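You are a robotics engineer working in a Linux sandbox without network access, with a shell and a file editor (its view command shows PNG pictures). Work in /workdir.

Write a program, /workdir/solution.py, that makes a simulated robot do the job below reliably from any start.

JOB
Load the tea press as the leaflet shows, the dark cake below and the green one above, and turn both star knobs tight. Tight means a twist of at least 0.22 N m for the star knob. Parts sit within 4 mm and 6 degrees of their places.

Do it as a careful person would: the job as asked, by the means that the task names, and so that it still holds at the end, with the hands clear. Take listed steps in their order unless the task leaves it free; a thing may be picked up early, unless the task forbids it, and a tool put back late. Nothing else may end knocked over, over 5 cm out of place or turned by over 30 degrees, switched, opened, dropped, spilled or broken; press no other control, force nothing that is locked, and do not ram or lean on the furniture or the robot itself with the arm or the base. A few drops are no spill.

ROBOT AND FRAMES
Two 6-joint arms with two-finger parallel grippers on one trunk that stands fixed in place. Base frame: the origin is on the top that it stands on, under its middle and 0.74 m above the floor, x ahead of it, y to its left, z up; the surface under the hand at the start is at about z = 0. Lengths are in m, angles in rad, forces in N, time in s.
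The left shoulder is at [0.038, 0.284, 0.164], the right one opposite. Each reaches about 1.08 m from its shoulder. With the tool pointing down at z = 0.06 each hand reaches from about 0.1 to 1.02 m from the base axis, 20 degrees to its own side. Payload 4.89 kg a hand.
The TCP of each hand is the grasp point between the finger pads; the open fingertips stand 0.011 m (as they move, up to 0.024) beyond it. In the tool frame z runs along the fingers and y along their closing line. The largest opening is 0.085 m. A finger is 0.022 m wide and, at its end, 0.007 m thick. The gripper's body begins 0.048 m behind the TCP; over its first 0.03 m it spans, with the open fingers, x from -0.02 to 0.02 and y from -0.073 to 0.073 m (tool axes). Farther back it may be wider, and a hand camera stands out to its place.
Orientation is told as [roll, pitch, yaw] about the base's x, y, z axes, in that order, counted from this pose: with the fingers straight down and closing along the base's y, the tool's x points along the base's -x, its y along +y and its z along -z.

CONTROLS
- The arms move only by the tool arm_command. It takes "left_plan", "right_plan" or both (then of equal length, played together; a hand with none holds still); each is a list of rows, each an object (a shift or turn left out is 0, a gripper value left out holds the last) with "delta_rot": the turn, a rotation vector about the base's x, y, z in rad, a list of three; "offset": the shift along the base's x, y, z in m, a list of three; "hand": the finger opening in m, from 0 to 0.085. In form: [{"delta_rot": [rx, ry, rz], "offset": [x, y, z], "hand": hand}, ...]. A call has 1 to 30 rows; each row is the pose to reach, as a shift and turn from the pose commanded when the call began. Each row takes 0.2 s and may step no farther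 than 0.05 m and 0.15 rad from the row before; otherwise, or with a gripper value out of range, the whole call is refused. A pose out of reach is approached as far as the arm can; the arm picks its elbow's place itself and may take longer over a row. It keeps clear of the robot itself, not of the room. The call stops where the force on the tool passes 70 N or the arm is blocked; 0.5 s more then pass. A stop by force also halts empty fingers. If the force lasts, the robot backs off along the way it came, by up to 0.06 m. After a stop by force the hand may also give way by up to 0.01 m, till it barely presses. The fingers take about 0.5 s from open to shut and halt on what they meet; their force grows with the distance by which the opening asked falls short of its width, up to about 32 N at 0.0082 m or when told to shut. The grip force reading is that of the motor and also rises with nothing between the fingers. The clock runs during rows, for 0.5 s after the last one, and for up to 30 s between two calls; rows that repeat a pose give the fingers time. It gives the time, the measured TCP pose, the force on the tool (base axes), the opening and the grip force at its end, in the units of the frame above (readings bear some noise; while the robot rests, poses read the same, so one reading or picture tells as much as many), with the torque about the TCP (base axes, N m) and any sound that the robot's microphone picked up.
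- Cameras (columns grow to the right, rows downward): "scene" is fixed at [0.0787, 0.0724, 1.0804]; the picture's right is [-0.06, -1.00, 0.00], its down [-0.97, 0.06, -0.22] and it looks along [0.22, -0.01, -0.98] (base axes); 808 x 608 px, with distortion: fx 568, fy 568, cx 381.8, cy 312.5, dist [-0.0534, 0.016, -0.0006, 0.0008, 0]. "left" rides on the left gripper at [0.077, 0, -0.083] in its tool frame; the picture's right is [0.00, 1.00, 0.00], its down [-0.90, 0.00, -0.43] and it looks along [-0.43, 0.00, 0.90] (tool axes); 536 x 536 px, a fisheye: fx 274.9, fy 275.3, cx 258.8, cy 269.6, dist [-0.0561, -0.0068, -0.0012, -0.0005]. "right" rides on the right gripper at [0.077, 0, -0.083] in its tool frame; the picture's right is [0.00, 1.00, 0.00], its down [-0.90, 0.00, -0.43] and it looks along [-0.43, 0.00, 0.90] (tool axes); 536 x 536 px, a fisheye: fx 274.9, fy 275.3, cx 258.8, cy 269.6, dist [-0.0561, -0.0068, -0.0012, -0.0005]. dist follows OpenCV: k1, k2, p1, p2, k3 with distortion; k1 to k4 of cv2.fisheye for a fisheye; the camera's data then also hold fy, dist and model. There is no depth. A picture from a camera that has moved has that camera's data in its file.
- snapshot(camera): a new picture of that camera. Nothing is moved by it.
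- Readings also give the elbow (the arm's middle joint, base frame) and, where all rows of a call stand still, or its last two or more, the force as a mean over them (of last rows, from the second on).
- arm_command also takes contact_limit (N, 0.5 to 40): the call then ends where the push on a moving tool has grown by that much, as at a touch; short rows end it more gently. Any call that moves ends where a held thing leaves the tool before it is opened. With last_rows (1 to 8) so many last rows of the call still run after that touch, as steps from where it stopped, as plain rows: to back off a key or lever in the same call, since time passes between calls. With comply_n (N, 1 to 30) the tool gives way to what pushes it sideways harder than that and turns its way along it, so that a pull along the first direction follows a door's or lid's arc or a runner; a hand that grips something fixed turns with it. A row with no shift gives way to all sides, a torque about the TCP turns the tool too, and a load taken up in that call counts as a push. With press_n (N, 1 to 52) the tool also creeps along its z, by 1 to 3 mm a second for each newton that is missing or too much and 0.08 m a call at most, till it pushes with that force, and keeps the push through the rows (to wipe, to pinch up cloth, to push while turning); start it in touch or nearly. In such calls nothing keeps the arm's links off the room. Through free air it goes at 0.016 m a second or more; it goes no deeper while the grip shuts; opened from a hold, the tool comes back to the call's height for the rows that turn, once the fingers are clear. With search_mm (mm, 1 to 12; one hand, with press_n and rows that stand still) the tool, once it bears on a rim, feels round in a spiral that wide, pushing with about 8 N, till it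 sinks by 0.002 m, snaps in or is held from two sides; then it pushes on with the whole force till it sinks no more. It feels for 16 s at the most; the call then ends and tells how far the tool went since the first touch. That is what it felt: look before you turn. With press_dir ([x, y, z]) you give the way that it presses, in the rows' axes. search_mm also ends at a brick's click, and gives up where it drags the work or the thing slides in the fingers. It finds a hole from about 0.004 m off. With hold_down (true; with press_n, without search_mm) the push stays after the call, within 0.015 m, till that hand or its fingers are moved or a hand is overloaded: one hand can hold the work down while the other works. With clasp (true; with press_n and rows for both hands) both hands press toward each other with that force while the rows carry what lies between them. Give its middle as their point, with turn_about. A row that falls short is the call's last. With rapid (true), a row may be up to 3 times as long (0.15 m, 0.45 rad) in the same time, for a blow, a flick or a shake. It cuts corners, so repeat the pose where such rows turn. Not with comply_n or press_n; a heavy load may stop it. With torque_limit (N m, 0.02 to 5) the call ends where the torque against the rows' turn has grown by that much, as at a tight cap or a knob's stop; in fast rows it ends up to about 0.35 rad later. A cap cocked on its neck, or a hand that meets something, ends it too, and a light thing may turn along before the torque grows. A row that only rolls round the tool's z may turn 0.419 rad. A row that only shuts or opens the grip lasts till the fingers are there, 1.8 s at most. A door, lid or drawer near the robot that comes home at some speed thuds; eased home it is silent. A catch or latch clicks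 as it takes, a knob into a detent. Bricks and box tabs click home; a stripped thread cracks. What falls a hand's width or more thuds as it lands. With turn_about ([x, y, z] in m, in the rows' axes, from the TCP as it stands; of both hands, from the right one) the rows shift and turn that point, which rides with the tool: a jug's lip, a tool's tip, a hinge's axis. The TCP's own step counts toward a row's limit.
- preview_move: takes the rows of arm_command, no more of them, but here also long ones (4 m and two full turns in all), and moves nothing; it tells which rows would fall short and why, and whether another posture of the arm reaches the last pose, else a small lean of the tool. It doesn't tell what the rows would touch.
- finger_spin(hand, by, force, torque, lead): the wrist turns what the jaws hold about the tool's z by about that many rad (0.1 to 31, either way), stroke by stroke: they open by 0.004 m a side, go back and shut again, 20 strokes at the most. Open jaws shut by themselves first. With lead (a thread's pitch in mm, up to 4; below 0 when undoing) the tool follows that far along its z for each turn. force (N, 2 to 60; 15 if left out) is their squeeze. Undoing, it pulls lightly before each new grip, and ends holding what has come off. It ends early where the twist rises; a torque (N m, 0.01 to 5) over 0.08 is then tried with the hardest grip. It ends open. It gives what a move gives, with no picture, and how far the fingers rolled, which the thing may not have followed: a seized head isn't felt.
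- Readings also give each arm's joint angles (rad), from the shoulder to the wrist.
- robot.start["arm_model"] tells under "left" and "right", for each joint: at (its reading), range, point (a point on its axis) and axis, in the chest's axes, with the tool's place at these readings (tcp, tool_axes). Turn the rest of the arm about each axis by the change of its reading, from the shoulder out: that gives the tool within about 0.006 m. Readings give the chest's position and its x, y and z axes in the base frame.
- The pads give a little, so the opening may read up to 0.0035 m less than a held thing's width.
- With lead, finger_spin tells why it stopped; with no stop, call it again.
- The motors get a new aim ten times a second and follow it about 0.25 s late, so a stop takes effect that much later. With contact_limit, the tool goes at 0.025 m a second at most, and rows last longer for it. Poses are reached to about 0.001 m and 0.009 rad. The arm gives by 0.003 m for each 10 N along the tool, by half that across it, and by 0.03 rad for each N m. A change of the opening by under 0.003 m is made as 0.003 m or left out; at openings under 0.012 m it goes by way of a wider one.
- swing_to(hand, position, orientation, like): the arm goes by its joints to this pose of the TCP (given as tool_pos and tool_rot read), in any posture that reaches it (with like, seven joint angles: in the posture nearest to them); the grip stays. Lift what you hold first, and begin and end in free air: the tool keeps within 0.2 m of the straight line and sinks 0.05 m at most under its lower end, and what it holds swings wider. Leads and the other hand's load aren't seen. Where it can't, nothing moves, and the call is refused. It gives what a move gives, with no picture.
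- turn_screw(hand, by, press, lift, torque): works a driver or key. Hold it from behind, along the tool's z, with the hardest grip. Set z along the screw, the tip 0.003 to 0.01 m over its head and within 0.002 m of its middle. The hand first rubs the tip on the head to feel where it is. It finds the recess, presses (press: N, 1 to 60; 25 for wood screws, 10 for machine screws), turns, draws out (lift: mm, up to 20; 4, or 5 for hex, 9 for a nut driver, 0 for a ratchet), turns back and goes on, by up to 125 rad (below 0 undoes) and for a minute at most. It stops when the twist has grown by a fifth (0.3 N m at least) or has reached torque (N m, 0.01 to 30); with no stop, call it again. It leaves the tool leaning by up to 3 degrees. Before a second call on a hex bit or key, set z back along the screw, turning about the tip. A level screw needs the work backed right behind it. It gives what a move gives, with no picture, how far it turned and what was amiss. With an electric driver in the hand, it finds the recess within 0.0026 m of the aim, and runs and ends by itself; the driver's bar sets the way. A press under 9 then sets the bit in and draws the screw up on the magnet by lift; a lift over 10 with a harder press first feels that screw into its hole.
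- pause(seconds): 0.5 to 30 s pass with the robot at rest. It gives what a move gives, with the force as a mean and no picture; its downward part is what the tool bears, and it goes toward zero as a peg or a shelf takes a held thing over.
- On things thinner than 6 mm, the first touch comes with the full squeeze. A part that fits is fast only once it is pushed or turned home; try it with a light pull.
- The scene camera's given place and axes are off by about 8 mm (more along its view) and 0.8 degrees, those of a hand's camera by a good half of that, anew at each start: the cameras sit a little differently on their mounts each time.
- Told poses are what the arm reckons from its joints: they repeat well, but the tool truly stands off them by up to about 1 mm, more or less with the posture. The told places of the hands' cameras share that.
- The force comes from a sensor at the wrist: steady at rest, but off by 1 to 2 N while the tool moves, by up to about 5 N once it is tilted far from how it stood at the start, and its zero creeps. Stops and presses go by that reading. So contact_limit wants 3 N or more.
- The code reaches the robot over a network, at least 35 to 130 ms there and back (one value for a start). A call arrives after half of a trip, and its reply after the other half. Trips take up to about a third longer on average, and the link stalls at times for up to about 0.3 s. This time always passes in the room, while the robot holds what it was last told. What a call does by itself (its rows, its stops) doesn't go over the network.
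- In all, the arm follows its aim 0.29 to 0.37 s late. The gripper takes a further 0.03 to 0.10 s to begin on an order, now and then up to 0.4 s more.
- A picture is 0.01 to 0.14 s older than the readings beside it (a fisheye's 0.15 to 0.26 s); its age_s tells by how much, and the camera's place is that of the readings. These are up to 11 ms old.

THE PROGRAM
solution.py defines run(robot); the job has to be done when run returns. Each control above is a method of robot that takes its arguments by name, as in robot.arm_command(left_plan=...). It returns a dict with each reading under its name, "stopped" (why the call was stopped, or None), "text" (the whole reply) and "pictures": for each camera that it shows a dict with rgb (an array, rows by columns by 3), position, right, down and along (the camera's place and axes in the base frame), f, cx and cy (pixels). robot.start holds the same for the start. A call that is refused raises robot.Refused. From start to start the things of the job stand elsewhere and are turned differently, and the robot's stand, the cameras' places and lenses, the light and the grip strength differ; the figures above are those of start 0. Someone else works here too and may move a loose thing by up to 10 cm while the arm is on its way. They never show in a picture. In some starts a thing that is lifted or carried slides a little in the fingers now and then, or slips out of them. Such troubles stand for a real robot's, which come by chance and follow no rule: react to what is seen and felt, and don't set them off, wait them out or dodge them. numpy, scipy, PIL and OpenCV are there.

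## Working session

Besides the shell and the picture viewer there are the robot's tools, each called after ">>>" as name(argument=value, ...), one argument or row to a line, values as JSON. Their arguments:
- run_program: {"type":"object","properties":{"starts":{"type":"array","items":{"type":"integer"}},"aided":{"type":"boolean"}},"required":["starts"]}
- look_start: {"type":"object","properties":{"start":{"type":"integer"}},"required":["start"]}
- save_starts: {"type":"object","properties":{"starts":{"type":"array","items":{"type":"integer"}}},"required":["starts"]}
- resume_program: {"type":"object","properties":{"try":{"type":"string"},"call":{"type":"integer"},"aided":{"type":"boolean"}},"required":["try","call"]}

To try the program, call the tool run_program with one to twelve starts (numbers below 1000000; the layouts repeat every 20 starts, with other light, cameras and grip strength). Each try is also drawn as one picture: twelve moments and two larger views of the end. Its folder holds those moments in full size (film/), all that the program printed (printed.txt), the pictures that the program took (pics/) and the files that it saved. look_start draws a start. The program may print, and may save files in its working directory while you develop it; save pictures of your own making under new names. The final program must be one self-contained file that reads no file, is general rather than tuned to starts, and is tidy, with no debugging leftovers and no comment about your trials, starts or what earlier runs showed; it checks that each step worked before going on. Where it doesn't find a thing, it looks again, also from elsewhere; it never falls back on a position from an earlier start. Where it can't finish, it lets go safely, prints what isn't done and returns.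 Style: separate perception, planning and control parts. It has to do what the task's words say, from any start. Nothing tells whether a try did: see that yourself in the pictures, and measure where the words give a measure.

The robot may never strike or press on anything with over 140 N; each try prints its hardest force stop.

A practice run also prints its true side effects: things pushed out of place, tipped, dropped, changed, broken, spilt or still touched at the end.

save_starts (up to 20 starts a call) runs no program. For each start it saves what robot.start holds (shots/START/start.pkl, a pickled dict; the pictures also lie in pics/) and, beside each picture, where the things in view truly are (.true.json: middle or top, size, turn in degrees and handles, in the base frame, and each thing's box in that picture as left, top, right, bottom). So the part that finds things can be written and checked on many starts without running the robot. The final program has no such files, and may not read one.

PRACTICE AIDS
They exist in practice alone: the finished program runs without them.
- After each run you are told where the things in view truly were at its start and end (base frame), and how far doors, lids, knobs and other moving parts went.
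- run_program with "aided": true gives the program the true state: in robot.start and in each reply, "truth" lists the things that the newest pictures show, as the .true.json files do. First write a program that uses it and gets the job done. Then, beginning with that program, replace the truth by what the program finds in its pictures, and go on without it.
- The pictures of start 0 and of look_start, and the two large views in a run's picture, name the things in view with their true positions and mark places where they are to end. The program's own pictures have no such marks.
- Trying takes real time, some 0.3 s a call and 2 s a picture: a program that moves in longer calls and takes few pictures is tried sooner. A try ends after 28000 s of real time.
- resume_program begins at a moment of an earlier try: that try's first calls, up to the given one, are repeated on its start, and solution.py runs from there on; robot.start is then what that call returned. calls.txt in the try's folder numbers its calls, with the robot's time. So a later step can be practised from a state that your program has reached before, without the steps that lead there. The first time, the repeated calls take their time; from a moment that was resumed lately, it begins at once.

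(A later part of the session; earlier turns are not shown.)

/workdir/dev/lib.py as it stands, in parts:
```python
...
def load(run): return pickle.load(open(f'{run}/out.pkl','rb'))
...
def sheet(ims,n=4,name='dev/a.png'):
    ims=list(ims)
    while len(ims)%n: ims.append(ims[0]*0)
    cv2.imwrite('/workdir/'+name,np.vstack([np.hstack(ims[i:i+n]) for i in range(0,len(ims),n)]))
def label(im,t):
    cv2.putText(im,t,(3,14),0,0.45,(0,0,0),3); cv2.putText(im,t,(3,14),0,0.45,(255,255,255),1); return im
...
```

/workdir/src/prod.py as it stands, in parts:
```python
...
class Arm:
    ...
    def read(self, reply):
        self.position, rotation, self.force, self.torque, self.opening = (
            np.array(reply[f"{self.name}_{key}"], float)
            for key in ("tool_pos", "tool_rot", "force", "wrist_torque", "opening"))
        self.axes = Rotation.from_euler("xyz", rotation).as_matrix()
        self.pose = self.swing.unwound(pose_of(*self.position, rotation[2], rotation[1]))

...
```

```bash
cd /workdir && cat src/d_control.py && cat mk.sh && cat dev/lib.py && cat dev/t22.py
```

```text
# ---------------------------------------------------------------------------
# Control
# ---------------------------------------------------------------------------

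GIVE = 0.00025      # m for each N along the tool, which the readings don't show


class Arm:
    """One arm: its moves, its readings and its camera."""

    def __init__(self, robot, name):
        self.robot, self.name = robot, name
        self.swing = Swing(robot.start["arm_model"][name]["point"][0])
        self.read(robot.start)
        self.aim = self.position, self.axes
        self.held = None                # a Part, with its pose in the hand's frame
        self.grip = None
        self.asked = self.least = FULL_OPENING      # the opening last asked for; the least while a part is held
        self.press = None               # the pose of the press as this arm reckons it
        self.correction, self.table = np.zeros(6), None
        view = View(robot.start["pictures"][name]).inside(self.position, self.axes)
        self.mount = view.position, view.axes

    def read(self, reply):
        self.position, rotation, self.force, self.torque, self.opening = (
            np.array(reply[f"{self.name}_{key}"], float)
            for key in ("tool_pos", "tool_rot", "force", "wrist_torque", "opening"))
        self.axes = Rotation.from_euler("xyz", rotation).as_matrix()
        self.pose = self.swing.unwound(pose_of(*self.position, rotation[2], rotation[1]))

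    def look(self):
        picture = self.robot.snapshot(camera=self.name)["pictures"][self.name]
        fingers = hand_balls(self.opening)[:-7]
        fingers[:, :3] = to_outer(self.pose, fingers[:, :3])
        return View(picture, self.correction, self.table, fingers)

    def in_hand(self, view):
        """A view of this arm's camera, told in the hand's frame."""
        axes = view.told[1] @ self.mount[1].T
        return view.inside(view.told[0] - axes @ self.mount[0], axes)

    def rows(self, poses):
        """Poses as shifts and turns from the one commanded; turns run on past half a circle."""
        rows, last = [], np.zeros(3)
        for pose in poses:
            turn = Rotation.from_matrix(axes_of(pose) @ self.aim[1].T).as_rotvec()
            other = turn * (1 - 2 * np.pi / max(np.linalg.norm(turn), 1e-9))
            last = min(turn, other, key=lambda option: np.linalg.norm(option - last))
            rows.append({"offset": (pose[:3] - self.aim[0]).tolist(), "delta_rot": last.tolist()})
        return rows

    def command(self, rows, **options):
        """Play rows; returns why they were stopped, or None."""
        reply = self.robot.arm_command(**{f"{self.name}_plan": rows}, **options)
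        self.read(reply)
        self.asked = rows[0].get("hand", self.asked)
        position = self.aim[0] + rows[-1].get("offset", 0)
        axes = Rotation.from_rotvec(rows[-1].get("delta_rot", np.zeros(3))).as_matrix() @ self.aim[1]
        astray = (np.linalg.norm(position - self.position) > 0.008
                  or Rotation.from_matrix(axes @ self.axes.T).magnitude() > 0.08)
        own_way = reply["stopped"] or astray or "press_n" in options
        self.aim = (self.position, self.axes) if own_way else (position, axes)
        if self.held is not None and self.opening < self.least:
            raise Failure(f"the {self.held.kind.name} slipped from the jaws")
        return reply["stopped"] or ("fell short" if astray else None)

    def aimed(self):
        """The commanded pose."""
        _, pitch, yaw = Rotation.from_matrix(self.aim[1]).as_euler("xyz")
        return self.swing.unwound(pose_of(*self.aim[0], yaw, pitch))

    def follow(self, poses, shift=ROW_SHIFT, hand=None, hold=2, **options):
        """Go through poses in straight rows; returns why it was stopped, or None."""
        steps = [self.aimed()]
        for pose in poses:
            change = pose - steps[-1]
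            count = int(np.ceil(max(np.linalg.norm(change[:3]) / shift, np.linalg.norm(change[3:]) / ROW_TURN) - 1e-3))
            steps += [steps[-1] + change * (k + 1) / count for k in range(count)]
        steps = steps[1:] + steps[-1:] * max(hold, len(steps) == 1)
        for first in range(0, len(steps), 28):
            rows = self.rows(steps[first:first + 28])
            if hand is not None:
                rows[0]["hand"] = hand
            stopped = self.command(rows, **options)
            if stopped:
                return stopped
        return None

    def move(self, *poses, **options):
        stopped = self.follow(poses, **options)
        if stopped == "fell short" and np.linalg.norm(self.position - poses[-1][:3]) < 0.03:
            stopped = self.follow(poses[-1:])
        if stopped:
            raise Failure(f"the {self.name} arm did not arrive ({stopped})")

    def settle(self, pose, **options):
        """Move to a pose nearby and take out what the arm is still off it."""
        self.move(pose, **options)
        for _ in range(2):
            turn = Rotation.from_matrix(self.axes @ self.aim[1].T).magnitude()
            if np.linalg.norm(self.position - pose[:3]) < 0.0004 and turn < 0.006:
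                break
            self.aim = self.position, self.axes
            self.move(pose)

    def rise(self, height, **options):
        pose = self.aimed()
        pose[Z] = max(pose[Z], height)
        self.move(pose, hold=0, **options)

    def creep(self, goal, limit=6.0):
        """Go slowly toward a pose till something is touched; returns whether it was."""
        return self.follow([goal], shift=0.004, hold=0, contact_limit=limit) is not None

    def lower(self, lowest, limit=6.0):
        """Go straight down till something is touched; returns whether it was."""
        goal = self.aimed()
        goal[Z] = lowest
        return self.creep(goal, limit)

    def feel_for_hole(self):
        """Press the held part lightly on the rim that it bears on, and circle till it sinks in."""
        self.command([{}] * 2, press_n=8.0, search_mm=4.0)

    def slide(self, shift, press):
        """Shift slowly along the table, pressing down on what is under the fingertips if asked."""
        rows = [{"offset": (shift * share).tolist()} for share in np.linspace(0, 1, 13)]
        self.command(rows, **({"press_n": 6.0, "press_dir": [0, 0, -1]} if press else {"contact_limit": 10.0}))

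    def shut_on(self, kind):
        """Shut the jaws, less hard on a cake; returns whether they stop on such a part."""
        self.command([{"hand": kind.width - 0.006 if kind in CAKES else 0.0}])
        self.least = self.opening - 0.0035
        return -0.004 < self.opening - kind.width < 0.005

    def still_holds(self):
        """Whether the jaws, given time to shut, still stop on something."""
        self.least = -np.inf
        self.command([{}] * 3)
        self.least = self.opening - 0.0035
        return self.opening > self.asked + 0.003

    def let_go(self, opening):
        self.held = None
        self.command([{"hand": float(min(opening, FULL_OPENING))}])

    def can_follow(self, poses, margin=0.0):
        """Whether the robot would get through these poses, and a margin round the last, without meeting itself."""
        round_last = [poses[-1] + pose_of(*margin * heading(k * np.pi / 2), 3 * margin * (k % 2)) for k in range(4)]
        rows = self.rows(list(poses) + round_last)
        rows = rows[:-5:1 + len(rows) // 25] + rows[-5:]
        return "fall short" not in self.robot.preview_move(**{f"{self.name}_plan": rows})["text"]

    def roll(self, angle, step=ROW_ROLL, lead=0.0, **options):
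        """Turn about the upright through the TCP, sinking by lead for each clockwise turn."""
        count = int(np.ceil(abs(angle) / step))
        turns = angle * np.arange(1, count + 1) / count
        rows = [{"delta_rot": [0, 0, turn], "offset": [0, 0, lead * turn / (2 * np.pi)]} for turn in turns.tolist()]
        return self.command(rows, **options)

    def touch(self, place, height, margin=0.008):
        """Feel with the shut fingertips for a top within a margin of this height; returns its height."""
        bearing = self.swing.bearing(place)
        between_rods = bearing + wrap(self.press[YAW] + np.pi / 4 - bearing, np.pi / 2)
        pose = pose_of(*place, height + fingertip(0.0) + margin, between_rods)
        self.rise(OVER_PRESS)
        self.move(pose_of(*place, OVER_PRESS, pose[YAW]), hand=0.0, hold=0)
        self.move(pose, hold=1)
        if self.lower(pose[Z] - margin - 0.008, limit=4.0):
            self.command([{}] * 4, press_n=5.0)
        return self.position[Z] - fingertip(0.0) + 5.0 * GIVE
#!/bin/sh
cat src/a_things.py src/b_perception.py src/c_planning.py src/d_control.py src/e_job.py > src/prod.py
if [ "$1" = final ]; then grep -v '^ *self\.report(' src/prod.py > solution.py; else cat src/prod.py dev/harness.py $2 $3 > solution.py; fi
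python3 -m pyflakes src/prod.py 2>/dev/null; python3 -c "import ast;ast.parse(open('solution.py').read())"
import pickle,json,time,sys,glob,re
exec(''.join(open(f'/workdir/src/{n}.py').read() for n in ('a_things','b_perception','c_planning','d_control','e_job')))
np.set_printoptions(precision=1,suppress=True,linewidth=200)
KIND={k.name:k for k in KINDS}
def load(run): return pickle.load(open(f'{run}/out.pkl','rb'))
def view_of(p):
    pic=dict(p['pic']); pic['rgb']=cv2.imdecode(pic['rgb'],cv2.IMREAD_COLOR)
    f=hand_balls(p['opening'])[:-7]; f[:,:3]=to_outer(p['pose'],f[:,:3])
    return View(pic,p['corr'],p['table'],f)
def hand_view(p):
    v=view_of(p); axes=v.told[1]@p['mount'][1].T
    return v.inside(v.told[0]-axes@p['mount'][0],axes)
def draw(v,p,h=80,k=2,c=None,gain=1.3):
    if c is None: c=v.project(to_outer(p.pose,np.array([[0,0,p.kind.height/2]])))[0].astype(int).clip(h,535-h)
    im=cv2.resize(np.float32(v.rgb[c[1]-h:c[1]+h,c[0]-h:c[0]+h,::-1])*gain,None,fx=k,fy=k,interpolation=cv2.INTER_CUBIC).clip(0,255).astype(np.uint8)
    if p is not None:
      for u in v.project(to_outer(p.pose,visible_edges(v,p.kind.edges,p.pose)[:,:3])): cv2.circle(im,tuple(np.round((u-c+h+.5)*k-.5).astype(int).tolist()),1,(255,0,255),-1)
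    return im
def sheet(ims,n=4,name='dev/a.png'):
    ims=list(ims)
    while len(ims)%n: ims.append(ims[0]*0)
    cv2.imwrite('/workdir/'+name,np.vstack([np.hstack(ims[i:i+n]) for i in range(0,len(ims),n)]))
def label(im,t):
    cv2.putText(im,t,(3,14),0,0.45,(0,0,0),3); cv2.putText(im,t,(3,14),0,0.45,(255,255,255),1); return im
def true_in_hand(p,name):
    T=[t for t in p['truth'] or [] if t['name']==name]
    if not T: return None
    t=min(T,key=lambda t:np.linalg.norm(np.array(t['centre'])-p['pose'][:3]))
    return (np.array(t['centre'])-p['pose'][:3])@p['axes'], t['tilt']
def fitted(press,top): return [Part(l.kind,press+pose_of(z=l.seat)) for l in LAYERS if l.seat+l.kind.height<top+0.003]
exec(open('/workdir/dev/lib.py').read())
np.set_printoptions(precision=3)
corr=np.array([-0.0022,-0.0051,-0.0101,-0.0033,-0.0005,0.0061])
def V(n):
    p=json.load(open(f'/workdir/runs/023_start48/pics/{n:03d}_right.json')); p['rgb']=cv2.imread(f'/workdir/runs/023_start48/pics/{n:03d}_right.png')[...,::-1]
    return View(p,corr)
print(open('/workdir/runs/023_start48/log.txt').read()[:700])
views=[V(n) for n in (161,164,169)] if len(sys.argv)>1 else [V(n) for n in (179,183,186)]
sw=[Swing((0.06,0.42)),Swing((0.06,-0.42))]; room=Room(sw)
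room.press=pose_of(0.3645,-0.05,0,1.5)
room.fitted=[Part(RING,room.press+pose_of(z=0.016))]
h=Hunt(views,DARK_CAKE,partial(room.distance,solids=room.robot+room.fixed()))
p=h.find(area_round(room.press,0.25),[np.r_[room.press[:2],0.046+0.0085]])
print(p.middle,np.degrees(p.pose[3:]),p.trust)
ims=[]
for v in views:
    c=v.project(np.array([0.364,-0.053,0.047])).astype(int).clip(80,455)
    ims.append(draw(v,None,c=c))
sheet(ims,3)
places=h.places(area_round(room.press,0.25),3); print(places)
places+= [np.r_[room.press[:2],0.046+0.0085]]
for turns in ways_to_lie(DARK_CAKE):
    R=[h.climb(place,turn,(3.,2.,2.)) for place in places for turn in turns]
    f=min(R,key=distrust); g=h.refine(f.middle,axes_of(f.pose))
    print(f.middle,np.degrees(f.pose[3:5]),f.trust,'->',g.middle,np.degrees(g.pose[3:5]),g.trust)
for turn in ways_to_lie(DARK_CAKE)[2][:6]:
    m=np.array([[0.3645,-0.051,0.0473]]); print(h.score(m,turn[None],1.3),h.gaps(m,turn[None]))
```

```bash
cd /workdir && wc -l runs/033_start6105/calls.txt && head -5 runs/033_start6105/calls.txt | cut -c1-250 && tail -75 runs/033_start6105/calls.txt | cut -c1-200; ls runs/033_start6105/pics | tail -20
```

```text
384 runs/033_start6105/calls.txt
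1 6.5 s arm_command
2 12.7 s arm_command
3 12.8 s preview_move
4 15.8 s arm_command
5 15.9 s snapshot
310 464.3 s arm_command
311 466.0 s arm_command
312 466.1 s snapshot
313 467.3 s arm_command
314 473.4 s arm_command
315 473.5 s snapshot
316 475.1 s arm_command
317 476.4 s arm_command
318 477.7 s arm_command
319 478.9 s arm_command
320 483.0 s arm_command
321 484.3 s arm_command
322 485.2 s arm_command
323 486.3 s arm_command
324 486.7 s preview_move
325 491.0 s arm_command
326 491.1 s snapshot
327 493.1 s arm_command
328 494.4 s arm_command
329 495.7 s arm_command
330 498.0 s arm_command
331 499.1 s arm_command
332 499.1 s snapshot
333 500.2 s arm_command
334 506.5 s arm_command
335 507.4 s arm_command
336 507.4 s snapshot
337 508.8 s arm_command
338 510.2 s arm_command
339 514.2 s arm_command
340 515.5 s arm_command
341 516.4 s arm_command
342 517.9 s arm_command
343 518.8 s arm_command
344 525.1 s arm_command
345 527.4 s arm_command
346 528.7 s arm_command
347 530.0 s arm_command
348 531.2 s arm_command
349 532.5 s arm_command
350 532.6 s preview_move
351 533.5 s arm_command
352 534.8 s arm_command
353 536.1 s arm_command
354 537.3 s arm_command
355 538.6 s arm_command
356 539.9 s arm_command
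357 540.0 s preview_move
358 540.9 s arm_command
359 542.1 s arm_command
360 543.5 s arm_command
361 544.7 s arm_command
362 546.0 s arm_command
363 547.3 s arm_command
364 547.4 s preview_move
365 548.2 s arm_command
366 549.5 s arm_command
367 550.8 s arm_command
368 552.1 s arm_command
369 553.4 s arm_command
370 554.7 s arm_command
371 554.8 s preview_move
372 555.6 s arm_command
373 556.9 s arm_command
374 558.2 s arm_command
375 559.5 s arm_command
376 560.8 s arm_command
377 562.1 s arm_command
378 562.2 s preview_move
379 563.0 s arm_command
380 564.3 s arm_command
381 565.6 s arm_command
382 567.1 s arm_command
383 567.2 s preview_move
384 568.7 s arm_command
326_left.json
326_left.png
332_left.json
332_left.png
335_left.json
335_left.png
344_left.json
344_left.png
347_left.json
347_left.png
352_left.json
352_left.png
355_left.json
355_left.png
367_left.json
367_left.png
373_left.json
373_left.png
378_left.json
378_left.png
```

```bash
cd /workdir && cat > dev/t25.py <<'EOF'
exec(open('/workdir/dev/lib.py').read())
run=sys.argv[1]; n=int(sys.argv[2]); k=int(sys.argv[3]) if len(sys.argv)>3 else 12
fs=sorted(glob.glob(f'/workdir/{run}/pics/*_*.png'),key=lambda f:int(f.split('/')[-1].split('_')[0]))
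fs=fs[n:][:k]
ims=[]
for f in fs:
    im=cv2.imread(f); im=cv2.resize(np.clip(im*1.3,0,255).astype(np.uint8),(400,400),interpolation=cv2.INTER_AREA)
    p=json.load(open(f[:-3]+'json'))
    ims.append(label(im,f.split('/')[-1]+' %.3f %.3f %.3f'%tuple(p['position'])))
sheet(ims,4)
EOF
python3 dev/t25.py runs/033_start6105 -8; sed -n 296,325p runs/033_start6105/calls.txt
```

```text
296 445.1 s snapshot
297 446.5 s arm_command
298 447.8 s arm_command
299 449.1 s arm_command
300 451.9 s arm_command
301 453.0 s arm_command
302 454.1 s arm_command
303 455.4 s arm_command
304 455.4 s snapshot
305 456.0 s preview_move
306 458.5 s arm_command
307 458.6 s snapshot
308 460.7 s arm_command
309 462.0 s arm_command
310 464.3 s arm_command
311 466.0 s arm_command
312 466.1 s snapshot
313 467.3 s arm_command
314 473.4 s arm_command
315 473.5 s snapshot
316 475.1 s arm_command
317 476.4 s arm_command
318 477.7 s arm_command
319 478.9 s arm_command
320 483.0 s arm_command
321 484.3 s arm_command
322 485.2 s arm_command
323 486.3 s arm_command
324 486.7 s preview_move
325 491.0 s arm_command
```

View /workdir/dev/a.png

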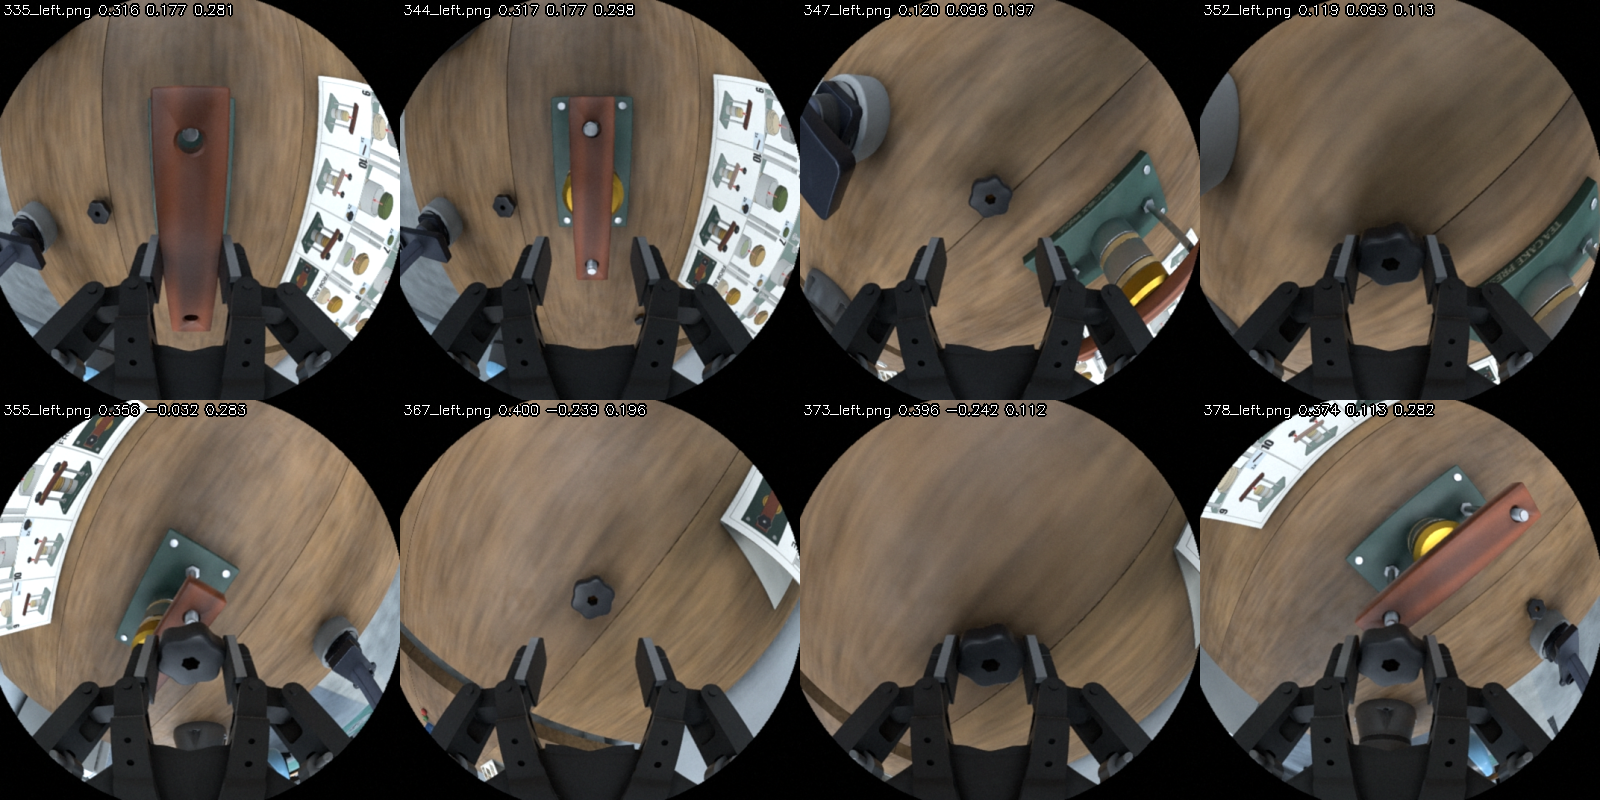

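```bash
cd /workdir && cat dev/harness.py && cat src/c_planning.py
```

```text
# ===================== development harness =====================
import pickle, time, traceback
np.set_printoptions(precision=4, suppress=True, linewidth=250)
_LOG = open('log.txt', 'w'); _REC = []; _S = {'clock': 0, 'truth': None, 'n': 0, 'tag': ''}
def _log(*a):
    print(f"[{_S['n']} {_S['clock']:.0f}]", *[round(float(x), 4) if isinstance(x, (float, np.floating)) else x for x in a], file=_LOG, flush=True)
def _short(T): return [(t['name'], tuple(t['centre']), t['yaw'], t['tilt']) for t in T or []]
class _Spy:
    def __init__(s, r): s.r = r; s.start = r.start; s.Refused = r.Refused; s.known = {}
    def __getattr__(s, name):
        f = getattr(s.r, name)
        def call(**kw):
            _S['n'] += 1
            if _S['clock'] > _S.get('cap', 1500): raise RuntimeError('time cap')
            try: o = f(**kw)
            except s.r.Refused as e: _log('REFUSED', name, e); raise
            _S['clock'] = o.get('clock', _S['clock'])
            if o.get('truth'): _S['truth'] = o['truth']
            if name == 'preview_move':
                if 'fall short' in o['text']: _log('preview', o['text'][:160].replace('\n', ' '))
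            elif o.get('stopped') and 'as much as was asked' not in o['stopped']: _log('STOP', o['stopped'][:200])
            for l in o['text'].split('\n'):
                if any(w in l for w in ('sound', 'heard', 'thud', 'crack', 'click')): _log('SOUND', l[:200])
            if name == 'arm_command': _S['last'] = {k: v for k, v in o.items() if k not in ('pictures', 'text', 'truth')}
            _REC.append((_S['n'], name, _S['clock'], _short(o.get('truth')), {k: o.get(k) for k in ('left_tool_pos', 'right_tool_pos', 'left_opening', 'right_opening')}))
            return o
        return call
_PICS = []
_look = Arm.look
def _look2(self):
    v = _look(self)
    import inspect
    who = [f.function for f in inspect.stack()[1:5] if f.function not in ('wrapped', '<listcomp>', '<genexpr>')]
    pic = dict(v.lens); pic['rgb'] = cv2.imencode('.png', np.ascontiguousarray(pic['rgb']))[1]
    _PICS.append(dict(n=_S['n'], who=who, side=self.name, pic=pic, corr=self.correction, table=self.table, truth=_S['truth'], pose=self.pose, axes=self.axes, opening=self.opening,
                      held=None if self.held is None else (self.held.kind.name, self.held.pose), press=self.press, mount=self.mount, tag=_S['tag']))
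    return v
Arm.look = _look2
def _true(job):
    T = [t for t in _S['truth'] or [] if t['name'] == _S['tag']]
    a = job.arm
    if a.held is None or not T: return ''
    t = min(T, key=lambda t: np.linalg.norm(t['centre'] - a.position))
    return f"| true-believed {((t['centre'] - a.position) @ a.axes - to_outer(a.held.pose, a.held.kind.height / 2 * UP[None])[0]).round(4) * 1e3} tilt {t['tilt']}"
Job.report = lambda self, *a: _log(*a, _true(self))
def _trace(cls, name, before=None, after=None):
    f = getattr(cls, name)
    def wrapped(self, *a, **k):
        if before: before(self, *a)
        r = f(self, *a, **k)
        if after: after(self, r, *a)
        return r
    setattr(cls, name, wrapped)
def _parts(job):
    out = []
    for p in job.room.parts:
        d = min([gap(t['centre'], p.pose) for t in _S['truth'] or [] if t['name'] == p.kind.name] + [9])
        out.append(f"{p.kind.name.split()[-1 if 'tea' not in p.kind.name else 0]}({p.pose[0]:.3f},{p.pose[1]:.3f}) t{p.trust:.2f} e{d*1e3:.0f}")
    return ' | '.join(out)
def _tag(job, t): _S['tag'] = t; _log('==', t)
_trace(Job, 'survey', after=lambda j, r: _log('survey', [a.press[[0, 1, 3]] for a in j.arms], 'leaflet', j.room.leaflet, 'wall', j.room.wall - j.room.press[0], '\n     ', _parts(j)))
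_trace(Job, 'load', before=lambda j, l: _tag(j, l.kind.name))
_trace(Job, 'start_knob', before=lambda j, s: _tag(j, 'star knob'))
_trace(Job, 'examine', before=lambda j, k, p: _log('EXAMINE', k.name, p[:2]), after=lambda j, r, k, p: _log('NOTE examined', r and f"{r.middle.round(3)} tilt {np.degrees(r.pose[PITCH]):.0f} t{r.trust:.2f}", [(t['centre'], t['tilt']) for t in _S['truth'] or [] if t['name'] == k.name and (r is None or gap(t['centre'], r.middle) < 0.05)]))
_trace(Job, 'sweep', before=lambda j, p: len(p) == 1 and _log('SWEEP', j.arm.name))
_trace(Job, 'set_aside', before=lambda j, *a: _log('SET ASIDE', np.degrees(j.arm.held.pose[3:5])), after=lambda j, r: _log('NOTE aside', j.arm.name, j.lost_at, j.arm.pose[3:5]))
_trace(Job, 'shove', before=lambda j, p: _log('NOTE DRAG', p.middle), after=lambda j, r, p: _log('NOTE dragged', j.arm.pose[:5]))
_trace(Job, 'reach', after=lambda j, r, *a: _log('reach', j.arm.name, r if r is None else r[:5]))
_trace(Job, 'close_on', after=lambda j, r, p, g: _log('close', r, p.middle, round(p.trust, 2), 'lean', g[PITCH], j.arm.opening, '' if p.upright else 'NOTE odd'))
_find = Hunt.find
def _find2(self, area, hints=()):
    t0 = time.time(); p = _find(self, area, hints)
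    T = [t for t in _S['truth'] or [] if t['name'] == self.kind.name]
    t = p and min(T, key=lambda t: gap(t['centre'], p.middle), default=None)
    _HUNTS.append(dict(n=_S['n'], kind=self.kind.name, area=area, hints=hints, solids=[tuple(s) for s in self.distance.keywords['solids']], leaflet=self.distance.func.__self__.leaflet, count=len(self.views), truth=T))
    c = p and to_outer(p.pose, self.kind.height / 2 * UP[None])[0]
    _log('NOTE HUNT', p and f"{c.round(3)} tilt {np.degrees(p.pose[PITCH]):.0f} t{p.trust:.2f}", t and f"| err {((c - t['centre']) * 1e3).round(0)} true tilt {t['tilt']}", f'{time.time() - t0:.0f}s')
    return p
Hunt.find = _find2; _HUNTS = []
_run = run
def run(robot):
    _S['truth'] = robot.start.get('truth')
    t = time.time()
    try: _run(_Spy(robot))
    except Exception: _log(traceback.format_exc()); print(traceback.format_exc()[-400:])
    import resource; _log('end', time.time() - t, 'MB', resource.getrusage(0).ru_maxrss // 1024)
    pickle.dump(dict(pics=_PICS, rec=_REC, hunts=_HUNTS), open('out.pkl', 'wb'))


# ---------------------------------------------------------------------------
# Planning
# ---------------------------------------------------------------------------

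FULL_OPENING = 0.085
ARM_OFFSET = 0.134          # of the tool from the plane in which the arm swings
ARM_LENGTH, SHOULDER_HEIGHT = 0.810, 0.164
WRIST_BACK, WRIST_HEIGHT = 0.100, 0.242
WRIST_TURN = 2.85           # either way
REACH = (0.258, 0.87)
ROW_SHIFT, ROW_TURN, ROW_ROLL = 0.045, 0.14, 0.40
LOOK_RISE, LIFT = 0.085, 0.045     # over the grasp: of the last look, and of a part just taken
OVER_PRESS, OVER_ALL, OVER_ROOM = 0.215, 0.33, 0.40
LEANS = (-0.7, 1.0)         # how far the hand can lean at the table: camera down, camera up
ON_ITS_SIDE = 1.62          # the tilt at which a part that is let go comes to rest on its rim
LEAST_GAP = 0.003
CAMERA = np.array([-0.077, 0.0, 0.083])     # in the hand's frame


def fingertip(opening):
    """How far the fingertips stand beyond the TCP."""
    return np.sqrt(0.0571 ** 2 - (0.0376 - (FULL_OPENING - opening) / 2) ** 2) - 0.032


def wide_of(kind):
    """The opening with which the jaws come down round a part."""
    return kind.width + 0.016


def hand_balls(opening):
    """The gripper, its camera and the end of the arm as balls (x, y, z, radius) in the hand's frame."""
    half, end = opening / 2, -fingertip(opening)
    finger = [(x, half + 0.0035, end + z, 0.0055) for x in (-0.007, 0.007) for z in (0.004, 0.013)]
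    finger += [(0, half + 0.007, end + 0.030, 0.015), (0, half + 0.014, end + 0.052, 0.019),
               (0, 0.043 + 0.3 * half, 0.065, 0.020), (0, 0.035, 0.095, 0.028)]
    middle = [(0, 0, 0.075, 0.030), (0, 0, 0.115, 0.040), (0, 0, 0.160, 0.044), (0, 0, 0.200, 0.048),
              (0, 0, 0.250, 0.062), (0.040, 0, 0.095, 0.024), (-0.083, 0, 0.096, 0.024), (-0.052, 0, 0.112, 0.016)]
    return np.vstack([finger, np.multiply(finger, (1, -1, 1, 1)), middle])


def part_balls(part):
    """A part as balls in the frame that its pose is told in."""
    kind = part.kind
    points = kind.spine + kind.height / 2 * UP
    return np.column_stack([to_outer(part.pose, points), np.full(len(points), kind.width / 2 + 0.003)])


def overlap(part, other):
    """Whether two sightings claim the same room, so that only one of them can be true."""
    a, b = part_balls(part)[:, None], part_balls(other)
    return bool(np.any(np.linalg.norm((a - b)[..., :2], axis=-1) < 0.7 * (a + b)[..., 3]))


def within(places, area):
    low, high = np.transpose(area)
    return np.all((low < places[..., :2]) & (places[..., :2] < high), -1)


def backed(pose, distance):
    """The pose that lies back along the gripper by a distance."""
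    return np.r_[pose[:3] + distance * axes_of(pose)[:, Z], pose[3:]]


class Swing:
    """Where one arm stands and how it gets about."""

    def __init__(self, base):
        self.base = np.array(base[:2], float)
        self.side = np.sign(self.base[1])

    def polar(self, place):
        """Distance and direction from the arm's base; the direction jumps only behind the trunk."""
        x, y = np.moveaxis(np.asarray(place)[..., :2] - self.base, -1, 0)
        return np.hypot(x, y), wrap(np.arctan2(y, x) - 0.8 * self.side) + 0.8 * self.side

    def bearing(self, place):
        """The direction of the arm's plane, which is also the middle of the wrist's range."""
        distance, direction = self.polar(place)
        return direction + self.side * np.arcsin(ARM_OFFSET / np.maximum(distance, ARM_OFFSET))

    def unwound(self, pose):
        """The same pose with its yaw told as the wrist has to turn it."""
        pose, middle = pose.copy(), self.bearing(self.wrist(pose))
        pose[YAW] = middle + wrap(pose[YAW] - middle)
        return pose

    @staticmethod
    def wrist(poses):
        return to_outer(poses, WRIST_HEIGHT * UP[None])[..., 0, :]

    def reaches(self, poses):
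        """Whether the arm gets to a pose, or to each of several, with its wrist above the table."""
        wrist = self.wrist(poses)
        distance, turn = self.polar(wrist)[0], wrap(poses[..., YAW] - self.bearing(wrist))
        lowest = self.wrist_balls(poses)[..., 0, Z]
        return (REACH[0] < distance) & (distance < REACH[1]) & (np.abs(turn) < WRIST_TURN) & (lowest > 0.09)

    def drawn_in(self, poses):
        """The poses, each moved toward the arm's base as far as its height asks."""
        wrist = self.wrist(poses)
        distance, direction = self.polar(wrist)
        most = np.hypot(ARM_OFFSET, WRIST_BACK + np.sqrt(ARM_LENGTH ** 2 - (wrist[:, Z] - SHOULDER_HEIGHT) ** 2))
        return poses - (distance - most).clip(0)[:, None] * [pose_of(*heading(angle)) for angle in direction]

    def wrist_balls(self, poses):
        """The joints behind the tool, for a pose or for each of several."""
        wrist = self.wrist(poses)
        bearing = self.bearing(wrist)
        normal = np.stack([-np.sin(bearing), np.cos(bearing), 0 * bearing], -1)
        back = np.cross(axes_of(poses)[..., Z], normal)
        joint = wrist + WRIST_BACK * back / np.linalg.norm(back, axis=-1, keepdims=True)
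        points = np.stack([joint + share * self.side * ARM_OFFSET * normal for share in (0, 0.5, 1)], -2)
        return np.concatenate([points, np.full_like(points[..., :1], 0.06)], -1)

    def parked(self):
        """Swung round behind its own base with the upper arm upright, out of the other arm's way."""
        bearing = self.side * 2.7
        place = self.base + 0.50 * heading(bearing) - self.side * ARM_OFFSET * heading(bearing + np.pi / 2)
        return pose_of(*place, OVER_ROOM, bearing)

    def arc(self, start, goal):
        """Closely spaced poses from start to goal, round the arm's base."""
        (near, first), (far, last) = self.polar(start), self.polar(goal)
        length = np.hypot(far - near, (last - first) * max(near, far))
        share = np.linspace(0, 1, 2 + int(max(length / 0.035, np.abs(goal - start)[YAW:].max() / 0.135)))
        poses = start + share[:, None] * (goal - start)
        places = self.base + ((near + share * (far - near)) * heading(first + share * (last - first))).T
        bounds = np.array([start[:2], goal[:2], self.base - 0.45, self.base + 0.45])
        poses[:, :2] = places.clip(bounds.min(0), bounds.max(0))
        return poses


# A solid is an upright prism: a rectangle, grown all round by its rounding, and hollow behind its skin.
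Solid = namedtuple("Solid", "x y top rounding yaw half_x half_y bottom skin", defaults=(0.0, 0.0, 0.0, -1.0, 1.0))


def solid_of(part):
    kind, heights = part.kind, part.hull[:, Z]
    return Solid(*part.middle[:2], heights.max(), kind.width / 2, direction_of(axes_of(part.pose)[:, X]),
                 (kind.length - kind.width) / 2, bottom=heights.min() if heights.min() > 0.05 else -1.0,
                 skin=0.003 if kind is RING and not part.pose[PITCH] else 1.0)


class Room:
    """What is known to stand on the table."""

    def __init__(self, swings):
        self.trunk = [Solid(0, 0, 0.06, 0.047), Solid(0.01, 0, 0.10, 0, half_x=0.05, half_y=0.02, bottom=0.06)]
        self.robot = self.trunk + [Solid(-0.02, 0, 0.3, 0.03)] + [Solid(*swing.base, 0.24, 0.075) for swing in swings]
        self.sides = [Solid(0.4, side * 1.2, 0.2, 0, half_x=0.6, half_y=0.5) for side in (-1, 1)]
        self.wall = WORK_AREA[X][1]     # how far ahead the arms may go
        self.press = None
        self.leaflet = None
        self.parts = []         # those that lie loose
        self.fitted = []        # those that are in the press
        self.doubted = []

    def rod(self, side, press=None):
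        return to_outer(self.press if press is None else press, np.array([[side * ROD_OFFSET, 0, 0]]))[0, :2]

    def stack(self):
        """The boss of the press and what is on it."""
        return [Solid(*self.press[:2], BOSS_TOP, BOSS_RADIUS)] + [solid_of(part) for part in self.fitted]

    @property
    def stack_top(self):
        return max(solid.top for solid in self.stack())

    def encloses(self, part):
        """Whether a loose part lies in or on the stack."""
        return gap(part.middle, self.press) < 0.03

    def fixed(self):
        """The press with what is in it."""
        if self.press is None:
            return []
        rods = [Solid(*self.rod(side), ROD_TOP, ROD_RADIUS) for side in (-1, 1)]
        return rods + [Solid(*self.press[:2], PLATE_TOP, 0, self.press[YAW], *PLATE_HALF)] + self.stack()

    def things(self, but=None):
        return self.fixed() + [solid_of(part) for part in self.parts if part is not but]

    def solids(self, but=None):
        return self.robot + self.sides + self.things(but)

    def distance(self, points, solids):
        """How far each point is from the wall, the leaflet and the solids; negative inside them."""
        x, y, top, rounding, yaw, half_x, half_y, bottom, skin = np.array(solids).T
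        dx, dy = points[..., :1] - x, points[..., 1:2] - y
        along = np.abs(dx * np.cos(yaw) + dy * np.sin(yaw)) - half_x
        across = np.abs(dy * np.cos(yaw) - dx * np.sin(yaw)) - half_y
        over = np.maximum(points[..., 2:] - top, bottom - points[..., 2:])
        beside = corner_distance(along, across) - rounding
        distance = corner_distance(np.maximum(beside, -beside - skin), over).min(-1)
        distance = np.minimum(distance, self.wall - points[..., X])
        if self.leaflet is not None:
            x, y, z = np.moveaxis(to_inner(self.leaflet, points), -1, 0)
            front = (z * LEAFLET_LEAN - x * LEAFLET_TOP) / np.hypot(LEAFLET_LEAN, LEAFLET_TOP)
            profile = np.maximum(np.maximum(front, x - LEAFLET_DEPTH), z - LEAFLET_TOP)
            distance = np.minimum(distance, corner_distance(profile, np.abs(y) - LEAFLET_HALF) - 0.005)
        return distance

    def clearance(self, swing, poses, balls, solids):
        """The least gap, at each of the poses, between the room and the balls or the wrist."""
        wrist = swing.wrist_balls(poses)
        others = [solid for solid in solids if gap(solid, swing.base) > 1e-6]
        return np.minimum((self.distance(to_outer(poses, balls[:, :3]), solids) - balls[:, 3]).min(1),
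                          (self.distance(wrist[..., :3], others) - wrist[..., 3]).min(1))

    def hides(self, camera, part, balls):
        """Whether something fixed or one of the balls takes a part's place or covers it from a camera."""
        top = part.pose[:3] + part.kind.height * UP
        sight = top + np.linspace(0, 1, 60)[:, None] * (camera - top)
        solids = self.robot + self.stack()
        return (self.distance(part.pose[:3], solids) < part.kind.width / 2 - 0.008
                or self.distance(sight, solids).min() < 0.003
                or np.any(np.linalg.norm(sight[:, None] - balls[:, :3], axis=-1) < balls[:, 3]))

    def note(self, seen, in_view):
        """Take in the parts that a picture shows; in_view tells which places it shows well."""
        fresh = []
        for part in sorted(seen, key=lambda part: -part.trust - 0.3 * (part.kind is RING)):
            if not any(overlap(part, other) for other in fresh):
                fresh.append(part)
        for old in list(self.parts):
            twin = next((part for part in fresh if overlap(part, old)), None)
            rival = twin is not None and (twin.kind is not old.kind or gap(twin.pose, old.pose) > 0.02)
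            if rival and old.trust > twin.trust + 0.1 and not in_view(old):
                fresh.remove(twin)
            elif twin is not None or in_view(old):
                self.parts.remove(old)
        self.parts += fresh

    def doubt(self, part):
        """Remember a sighting that came to nothing."""
        self.doubted.append(part)

    def mistrust(self, part):
        """The trust that a part needs where the like of it has come to nothing before."""
        return max([0.0] + [old.trust + 0.05 for old in self.doubted
                            if old.kind is part.kind and gap(old.pose, part.pose) < 0.04])

    def likeliest(self, kind):
        """The part of a kind to take next: of those clearly seen, the nearest to the press."""
        parts = [part for part in self.parts if part.kind is kind]
        return max(parts, key=lambda part: min(part.trust, 0.75) - 0.05 * gap(part.pose, self.press), default=None)


def corner_distance(a, b):
    """The distance from a body, given the distances from two faces of it that meet squarely."""
    return np.hypot(np.maximum(a, 0), np.maximum(b, 0)) + np.minimum(np.maximum(a, b), 0)


def plan_route(room, swing, start, goal, balls, floor):
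    """Poses from start to goal that keep as low as floor and what stands in the way allow."""
    def clear_of_robot(pose):
        for centre in (np.zeros(2), swing.base * (1, -1)):
            if 0 < gap(pose, centre) < 0.2:
                away = (pose[:2] - centre) / gap(pose, centre) + (0.7, 0)
                return [pose + pose_of(*(0.2 - gap(pose, centre)) * away / np.linalg.norm(away))]
        return []

    stops = [start, goal]
    if gap(start, goal) > 0.03 or abs(goal[YAW] - start[YAW]) > 0.3:
        stops[1:1] = clear_of_robot(start) + clear_of_robot(goal)
    poses = np.vstack([start] + [swing.arc(a, b)[1:] for a, b in zip(stops, stops[1:])])
    hand, wrist = to_outer(poses, balls[:, :3]), swing.wrist_balls(poses)
    front = np.maximum((hand[..., X] + balls[:, 3]).max(1), (wrist[..., X] + wrist[..., 3]).max(1))
    poses[1:-1, X] -= (front[1:-1] - room.wall).clip(0)
    levels = np.arange(floor, max(floor, OVER_ALL) + 0.03, 0.015)
    trials = np.repeat(poses[:, None], len(levels), 1)
    trials[..., Z] = levels
    solids = room.things() + room.trunk
    clear = room.clearance(swing, trials.reshape(-1, 6), balls, solids).reshape(len(poses), -1)
    enough = np.minimum(0.022, clear[:, -1:] - 0.001)
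    need = levels[(np.minimum.accumulate(clear[:, ::-1], 1)[:, ::-1] >= enough).argmax(1)]
    need[~within(poses, WORK_AREA)] = OVER_ROOM
    need = np.max([need, np.r_[need[1:], need[-1]], np.r_[need[0], need[:-1]]], 0)
    need[[0, -1]] = np.maximum(need[[0, -1]], (start[Z], goal[Z]))
    index = np.arange(len(poses))
    poses[:, Z] = np.max(need - 0.028 * np.abs(index[:, None] - index), 1)
    return list(swing.drawn_in(poses)) + [goal]


def plan_views(room, swing, place, turn):
    """Poses of the hand that show a place from the side that a turn of the wrist gives, the best first."""
    best = pose_of(*place[:2], OVER_PRESS, swing.bearing(place) + turn)
    shifts = product(*[np.arange(-5, 6) * 0.04] * 2, [0.0], np.arange(8) * np.pi / 4, [0.0], [0.0])
    poses = np.array([swing.unwound(best + shift) for shift in shifts])
    poses = poses[swing.reaches(poses) & within(poses, WORK_AREA)]
    cameras, spot = to_outer(poses, CAMERA[None])[:, 0], np.r_[place[:2], 0.03]
    ahead, aside, _ = np.einsum("ni,nij->jn", spot - cameras, axes_of(poses))
    sights = spot + np.linspace(0.1, 1, 20)[:, None, None] * (cameras - spot)
    fit = ((np.abs(ahead - 0.04) < 0.14) & (np.abs(aside) < 0.2)
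           & (room.clearance(swing, poses, hand_balls(FULL_OPENING), room.solids()) > 0.015))
    cost = (np.linalg.norm(cameras - to_outer(best, CAMERA[None]), axis=1) + 0.03 * np.abs(poses[:, YAW] - best[YAW])
            + 0.1 * (room.distance(sights, room.robot).min(0) < 0.01))
    return poses[fit][np.argsort(cost[fit])[:40:4]]


def plan_escapes(room, swing, start, balls):
    """Poses above the hand and to its sides that it gets to without coming nearer to anything."""
    height = max(0.04, OVER_PRESS - start[Z])
    for far, angle in [(0.0, 0.0)] + list(product((0.05, 0.12), np.arange(8) * np.pi / 4)):
        way = np.linspace(start, start + pose_of(*far * heading(angle), height), 10)
        clearance = room.clearance(swing, way, balls, room.solids())
        if not far or clearance.min() >= min(clearance[0], 0.01):
            yield way[-1]


def grasp_pose(part, yaw, lean):
    """The pose of the hand that has its pads on the sides of a part."""
    kind = part.kind
    if part.upright and not lean:
        return pose_of(*part.pose[:2], kind.tip + fingertip(kind.width), yaw)
    depth = 0.007
    lowest = 0.002 + 0.011 * abs(np.sin(lean)) + depth * np.cos(lean)
    pads = pose_of(*part.middle[:2], max(part.middle[Z], lowest), yaw, lean)
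    return backed(pads, fingertip(kind.width) - depth)


def approach_clearance(room, swing, part, goal, opening):
    """The least gap round the hand as it comes down, and then along its own axis, to a pose at a part."""
    poses = [backed(goal, distance) for distance in np.linspace(0, LOOK_RISE, 8)]
    poses += [poses[-1] + pose_of(z=height) for height in np.arange(0.02, 0.13, 0.025)]
    return room.clearance(swing, np.array(poses), hand_balls(opening), room.solids(but=part)).min()


def righting(kind, axis):
    """The lean that stands up a held part with this axis, or else lays it on its side, and the tilt that is left."""
    tilt = wrap(np.arctan2(axis[X], axis[Z]), 2 * np.pi if kind.sided else np.pi)
    lean = np.clip(-tilt, *LEANS)
    if abs(tilt + lean) > 0.9:
        lean = np.clip(np.sign(tilt) * ON_ITS_SIDE - tilt, *LEANS)
    return lean, tilt + lean


def grasp_turns(part, present):
    """The yaws and leans with which the jaws shut squarely on a part, as (cost, yaw, lean)."""
    kind, axes = part.kind, axes_of(part.pose)
    if kind is BAR:
        first, step = direction_of(axes[:, X]), np.pi
    elif not part.upright:
        first, step = direction_of(axes[:, Z]), np.pi / 12
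    elif kind is KNOB:
        first, step = part.pose[YAW] + np.pi / 12, np.pi / 6
    else:
        first, step = present[YAW], np.pi / 12
    for yaw in first + np.arange(0, 2 * np.pi - 0.01, step):
        for lean in (0.0, 0.3, -0.3, 0.55, -0.5, 0.8, *LEANS):
            axis = axes[:, Z] @ axes_of(pose_of(yaw=yaw, pitch=lean))
            if part.upright:
                yield 8 * abs(lean), yaw, lean
            elif abs(axis[Y]) < (0.5 if kind is BAR else 0.18):
                last_lean, tilt = righting(kind, axis)
                yield lean ** 2 + last_lean ** 2 + 6 * abs(axis[Y]) + 6 * abs(tilt), yaw, lean


def plan_grasps(room, swing, part, present):
    """The ways for one arm to take a part, as (cost, pose)."""
    for cost, yaw, lean in grasp_turns(part, present):
        grasp = swing.unwound(grasp_pose(part, yaw, lean))
        if not (swing.reaches(grasp) and swing.reaches(backed(grasp, LOOK_RISE))):
            continue
        clearance = approach_clearance(room, swing, part, grasp, wide_of(part.kind))
        if clearance > LEAST_GAP:
            cost += (0.03 / min(clearance, 0.03) + 1.5 * swing.polar(grasp)[0]
                     + 0.1 * abs(grasp[YAW] - swing.bearing(grasp)))
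            if gap(present, grasp) < 0.15:
                cost += 0.2 * abs(grasp[YAW] - present[YAW]) - 0.5
            yield cost, grasp


def plan_shoves(room, part):
    """Ways to move a part that can't be grasped, the best first.

    Each is the spot where the shut fingertips start, their level shift, and whether they press on the part.
    One that stands on edge is pushed over; else it is drawn away from all that hems it in, but not in the press.
    """
    axes, hull, solids = axes_of(part.pose), part.hull, room.solids(but=part)
    shifts = 0.06 * np.array([(*heading(direction_of(axes[:, Z]) + k * np.pi / 12), 0.0) for k in range(24)])
    high = room.distance(part.middle * (1, 1, 0) + 0.1 * UP + shifts, solids)
    low = [room.distance(hull + 0.004 * UP + share * shifts[:, None], solids).min(1) for share in (0.3, 0.6, 1)]
    order = np.argsort(-high - 2 * np.minimum(low, 0.01).sum(0))
    half = part.kind.spine[-1, X]
    top = np.r_[part.middle[:2], hull[:, Z].max() - half * abs(axes[Z, X])]
    spots = [top + along * axes[:, X] for along in sorted({0.0, -0.9 * half, 0.9 * half}, key=abs)]
    in_press = room.encloses(part)
    if in_press:
        spots[0][Z] = max(top[Z], room.stack_top + 0.015)
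    if part.on_edge or in_press:
        shift = shifts[order[order % 12 == 0][0]]
        yield spots[0] - shift / 2 - 0.007 * UP, shift, False
    if not in_press:
        yield from product(spots, shifts[order[:4]], [True])


def plan_touches(room, swing, part, spot, shift):
    """The ways for one arm to bring its shut fingertips to a spot at a part and shift them, as (cost, pose)."""
    for yaw, lean in product(np.arange(24) * np.pi / 12, (0.0, 0.3, -0.3, 0.55, -0.5)):
        start = swing.unwound(backed(pose_of(*spot, yaw, lean), fingertip(0.0)))
        ends = np.array([start, start + pose_of(*shift)])
        if swing.reaches(ends).all():
            clearance = min(approach_clearance(room, swing, part, pose, 0.0) for pose in ends)
            if clearance > LEAST_GAP:
                yield 0.03 / min(clearance, 0.03) + abs(lean) + 1.5 * swing.polar(start)[0], start


def plan_putting_aside(room, swing, held, present):
    """Poses of the hand that set a held part down, as upright as can be, where it can well be taken again."""
    lean, tilt = righting(held.kind, axes_of(held.pose)[:, Z])
    if abs(tilt) > 1.8:
        lean, tilt = present[PITCH], LEANS[1]
    balls = hand_balls(wide_of(held.kind))
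    up = axes_of(pose_of(pitch=lean))[Z]
    height = -min((held.hull @ up).min(), (balls[:, :3] @ up - balls[:, 3]).min())
    spots = level_grid((0.12, 0.47), (-0.40, 0.41), height, 0.04).reshape(-1, 3)
    poses = np.array([swing.unwound(pose_of(*spot, yaw, lean)) for spot in spots for yaw in np.arange(8) * np.pi / 4])
    again = poses + pose_of(pitch=np.clip(tilt, *LEANS) - lean)
    fit = np.all([swing.reaches(stack) & (np.abs(swing.polar(swing.wrist(stack))[0] - 0.55) < 0.2)
                  for stack in (poses, again)], 0)
    poses, again, solids = poses[fit], again[fit], room.solids()
    hand = np.minimum(*(room.clearance(swing, stack, balls, solids) for stack in (poses, again)))
    part = np.min([room.distance(poses[:, :3] * (1, 1, 0) + z * UP, solids) - need
                   for z, need in ((0.005, held.kind.length / 2 + 0.06), (0.12, 0.11), (0.22, 0.11))], 0)
    cost = (np.hypot(*(poses[:, :2] - present[:2]).T) + 0.03 * np.abs(poses[:, YAW] - present[YAW])
            - 20 * np.minimum(part, 0) - 40 * np.minimum(hand - 0.03, 0))
    return poses[np.argsort(cost)[:20]]


def hand_pose_for(held, place, yaw):
    """The pose of the upright hand that has the foot of a held part at place."""
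    return pose_of(*(place - axes_of(pose_of(yaw=yaw)) @ held.pose[:3]), yaw)


def plan_setting(room, swing, held, place, yaws, present):
    """Of the given yaws, the one at which the hand best sets a held part down at place."""
    poses = np.array([swing.unwound(hand_pose_for(held, place, yaw)) for yaw in yaws])
    poses = poses[swing.reaches(poses)]
    if not len(poses):
        raise Failure(f"the place of the {held.kind.name} is out of reach")
    solids = [solid for solid in room.solids() if gap(solid, place) > 0.01]
    clearance = room.clearance(swing, poses, hand_balls(wide_of(held.kind)), solids)
    return poses[np.argmax(np.minimum(clearance, 0.02) - 0.002 * np.abs(poses[:, YAW] - present[YAW]))][YAW]
```

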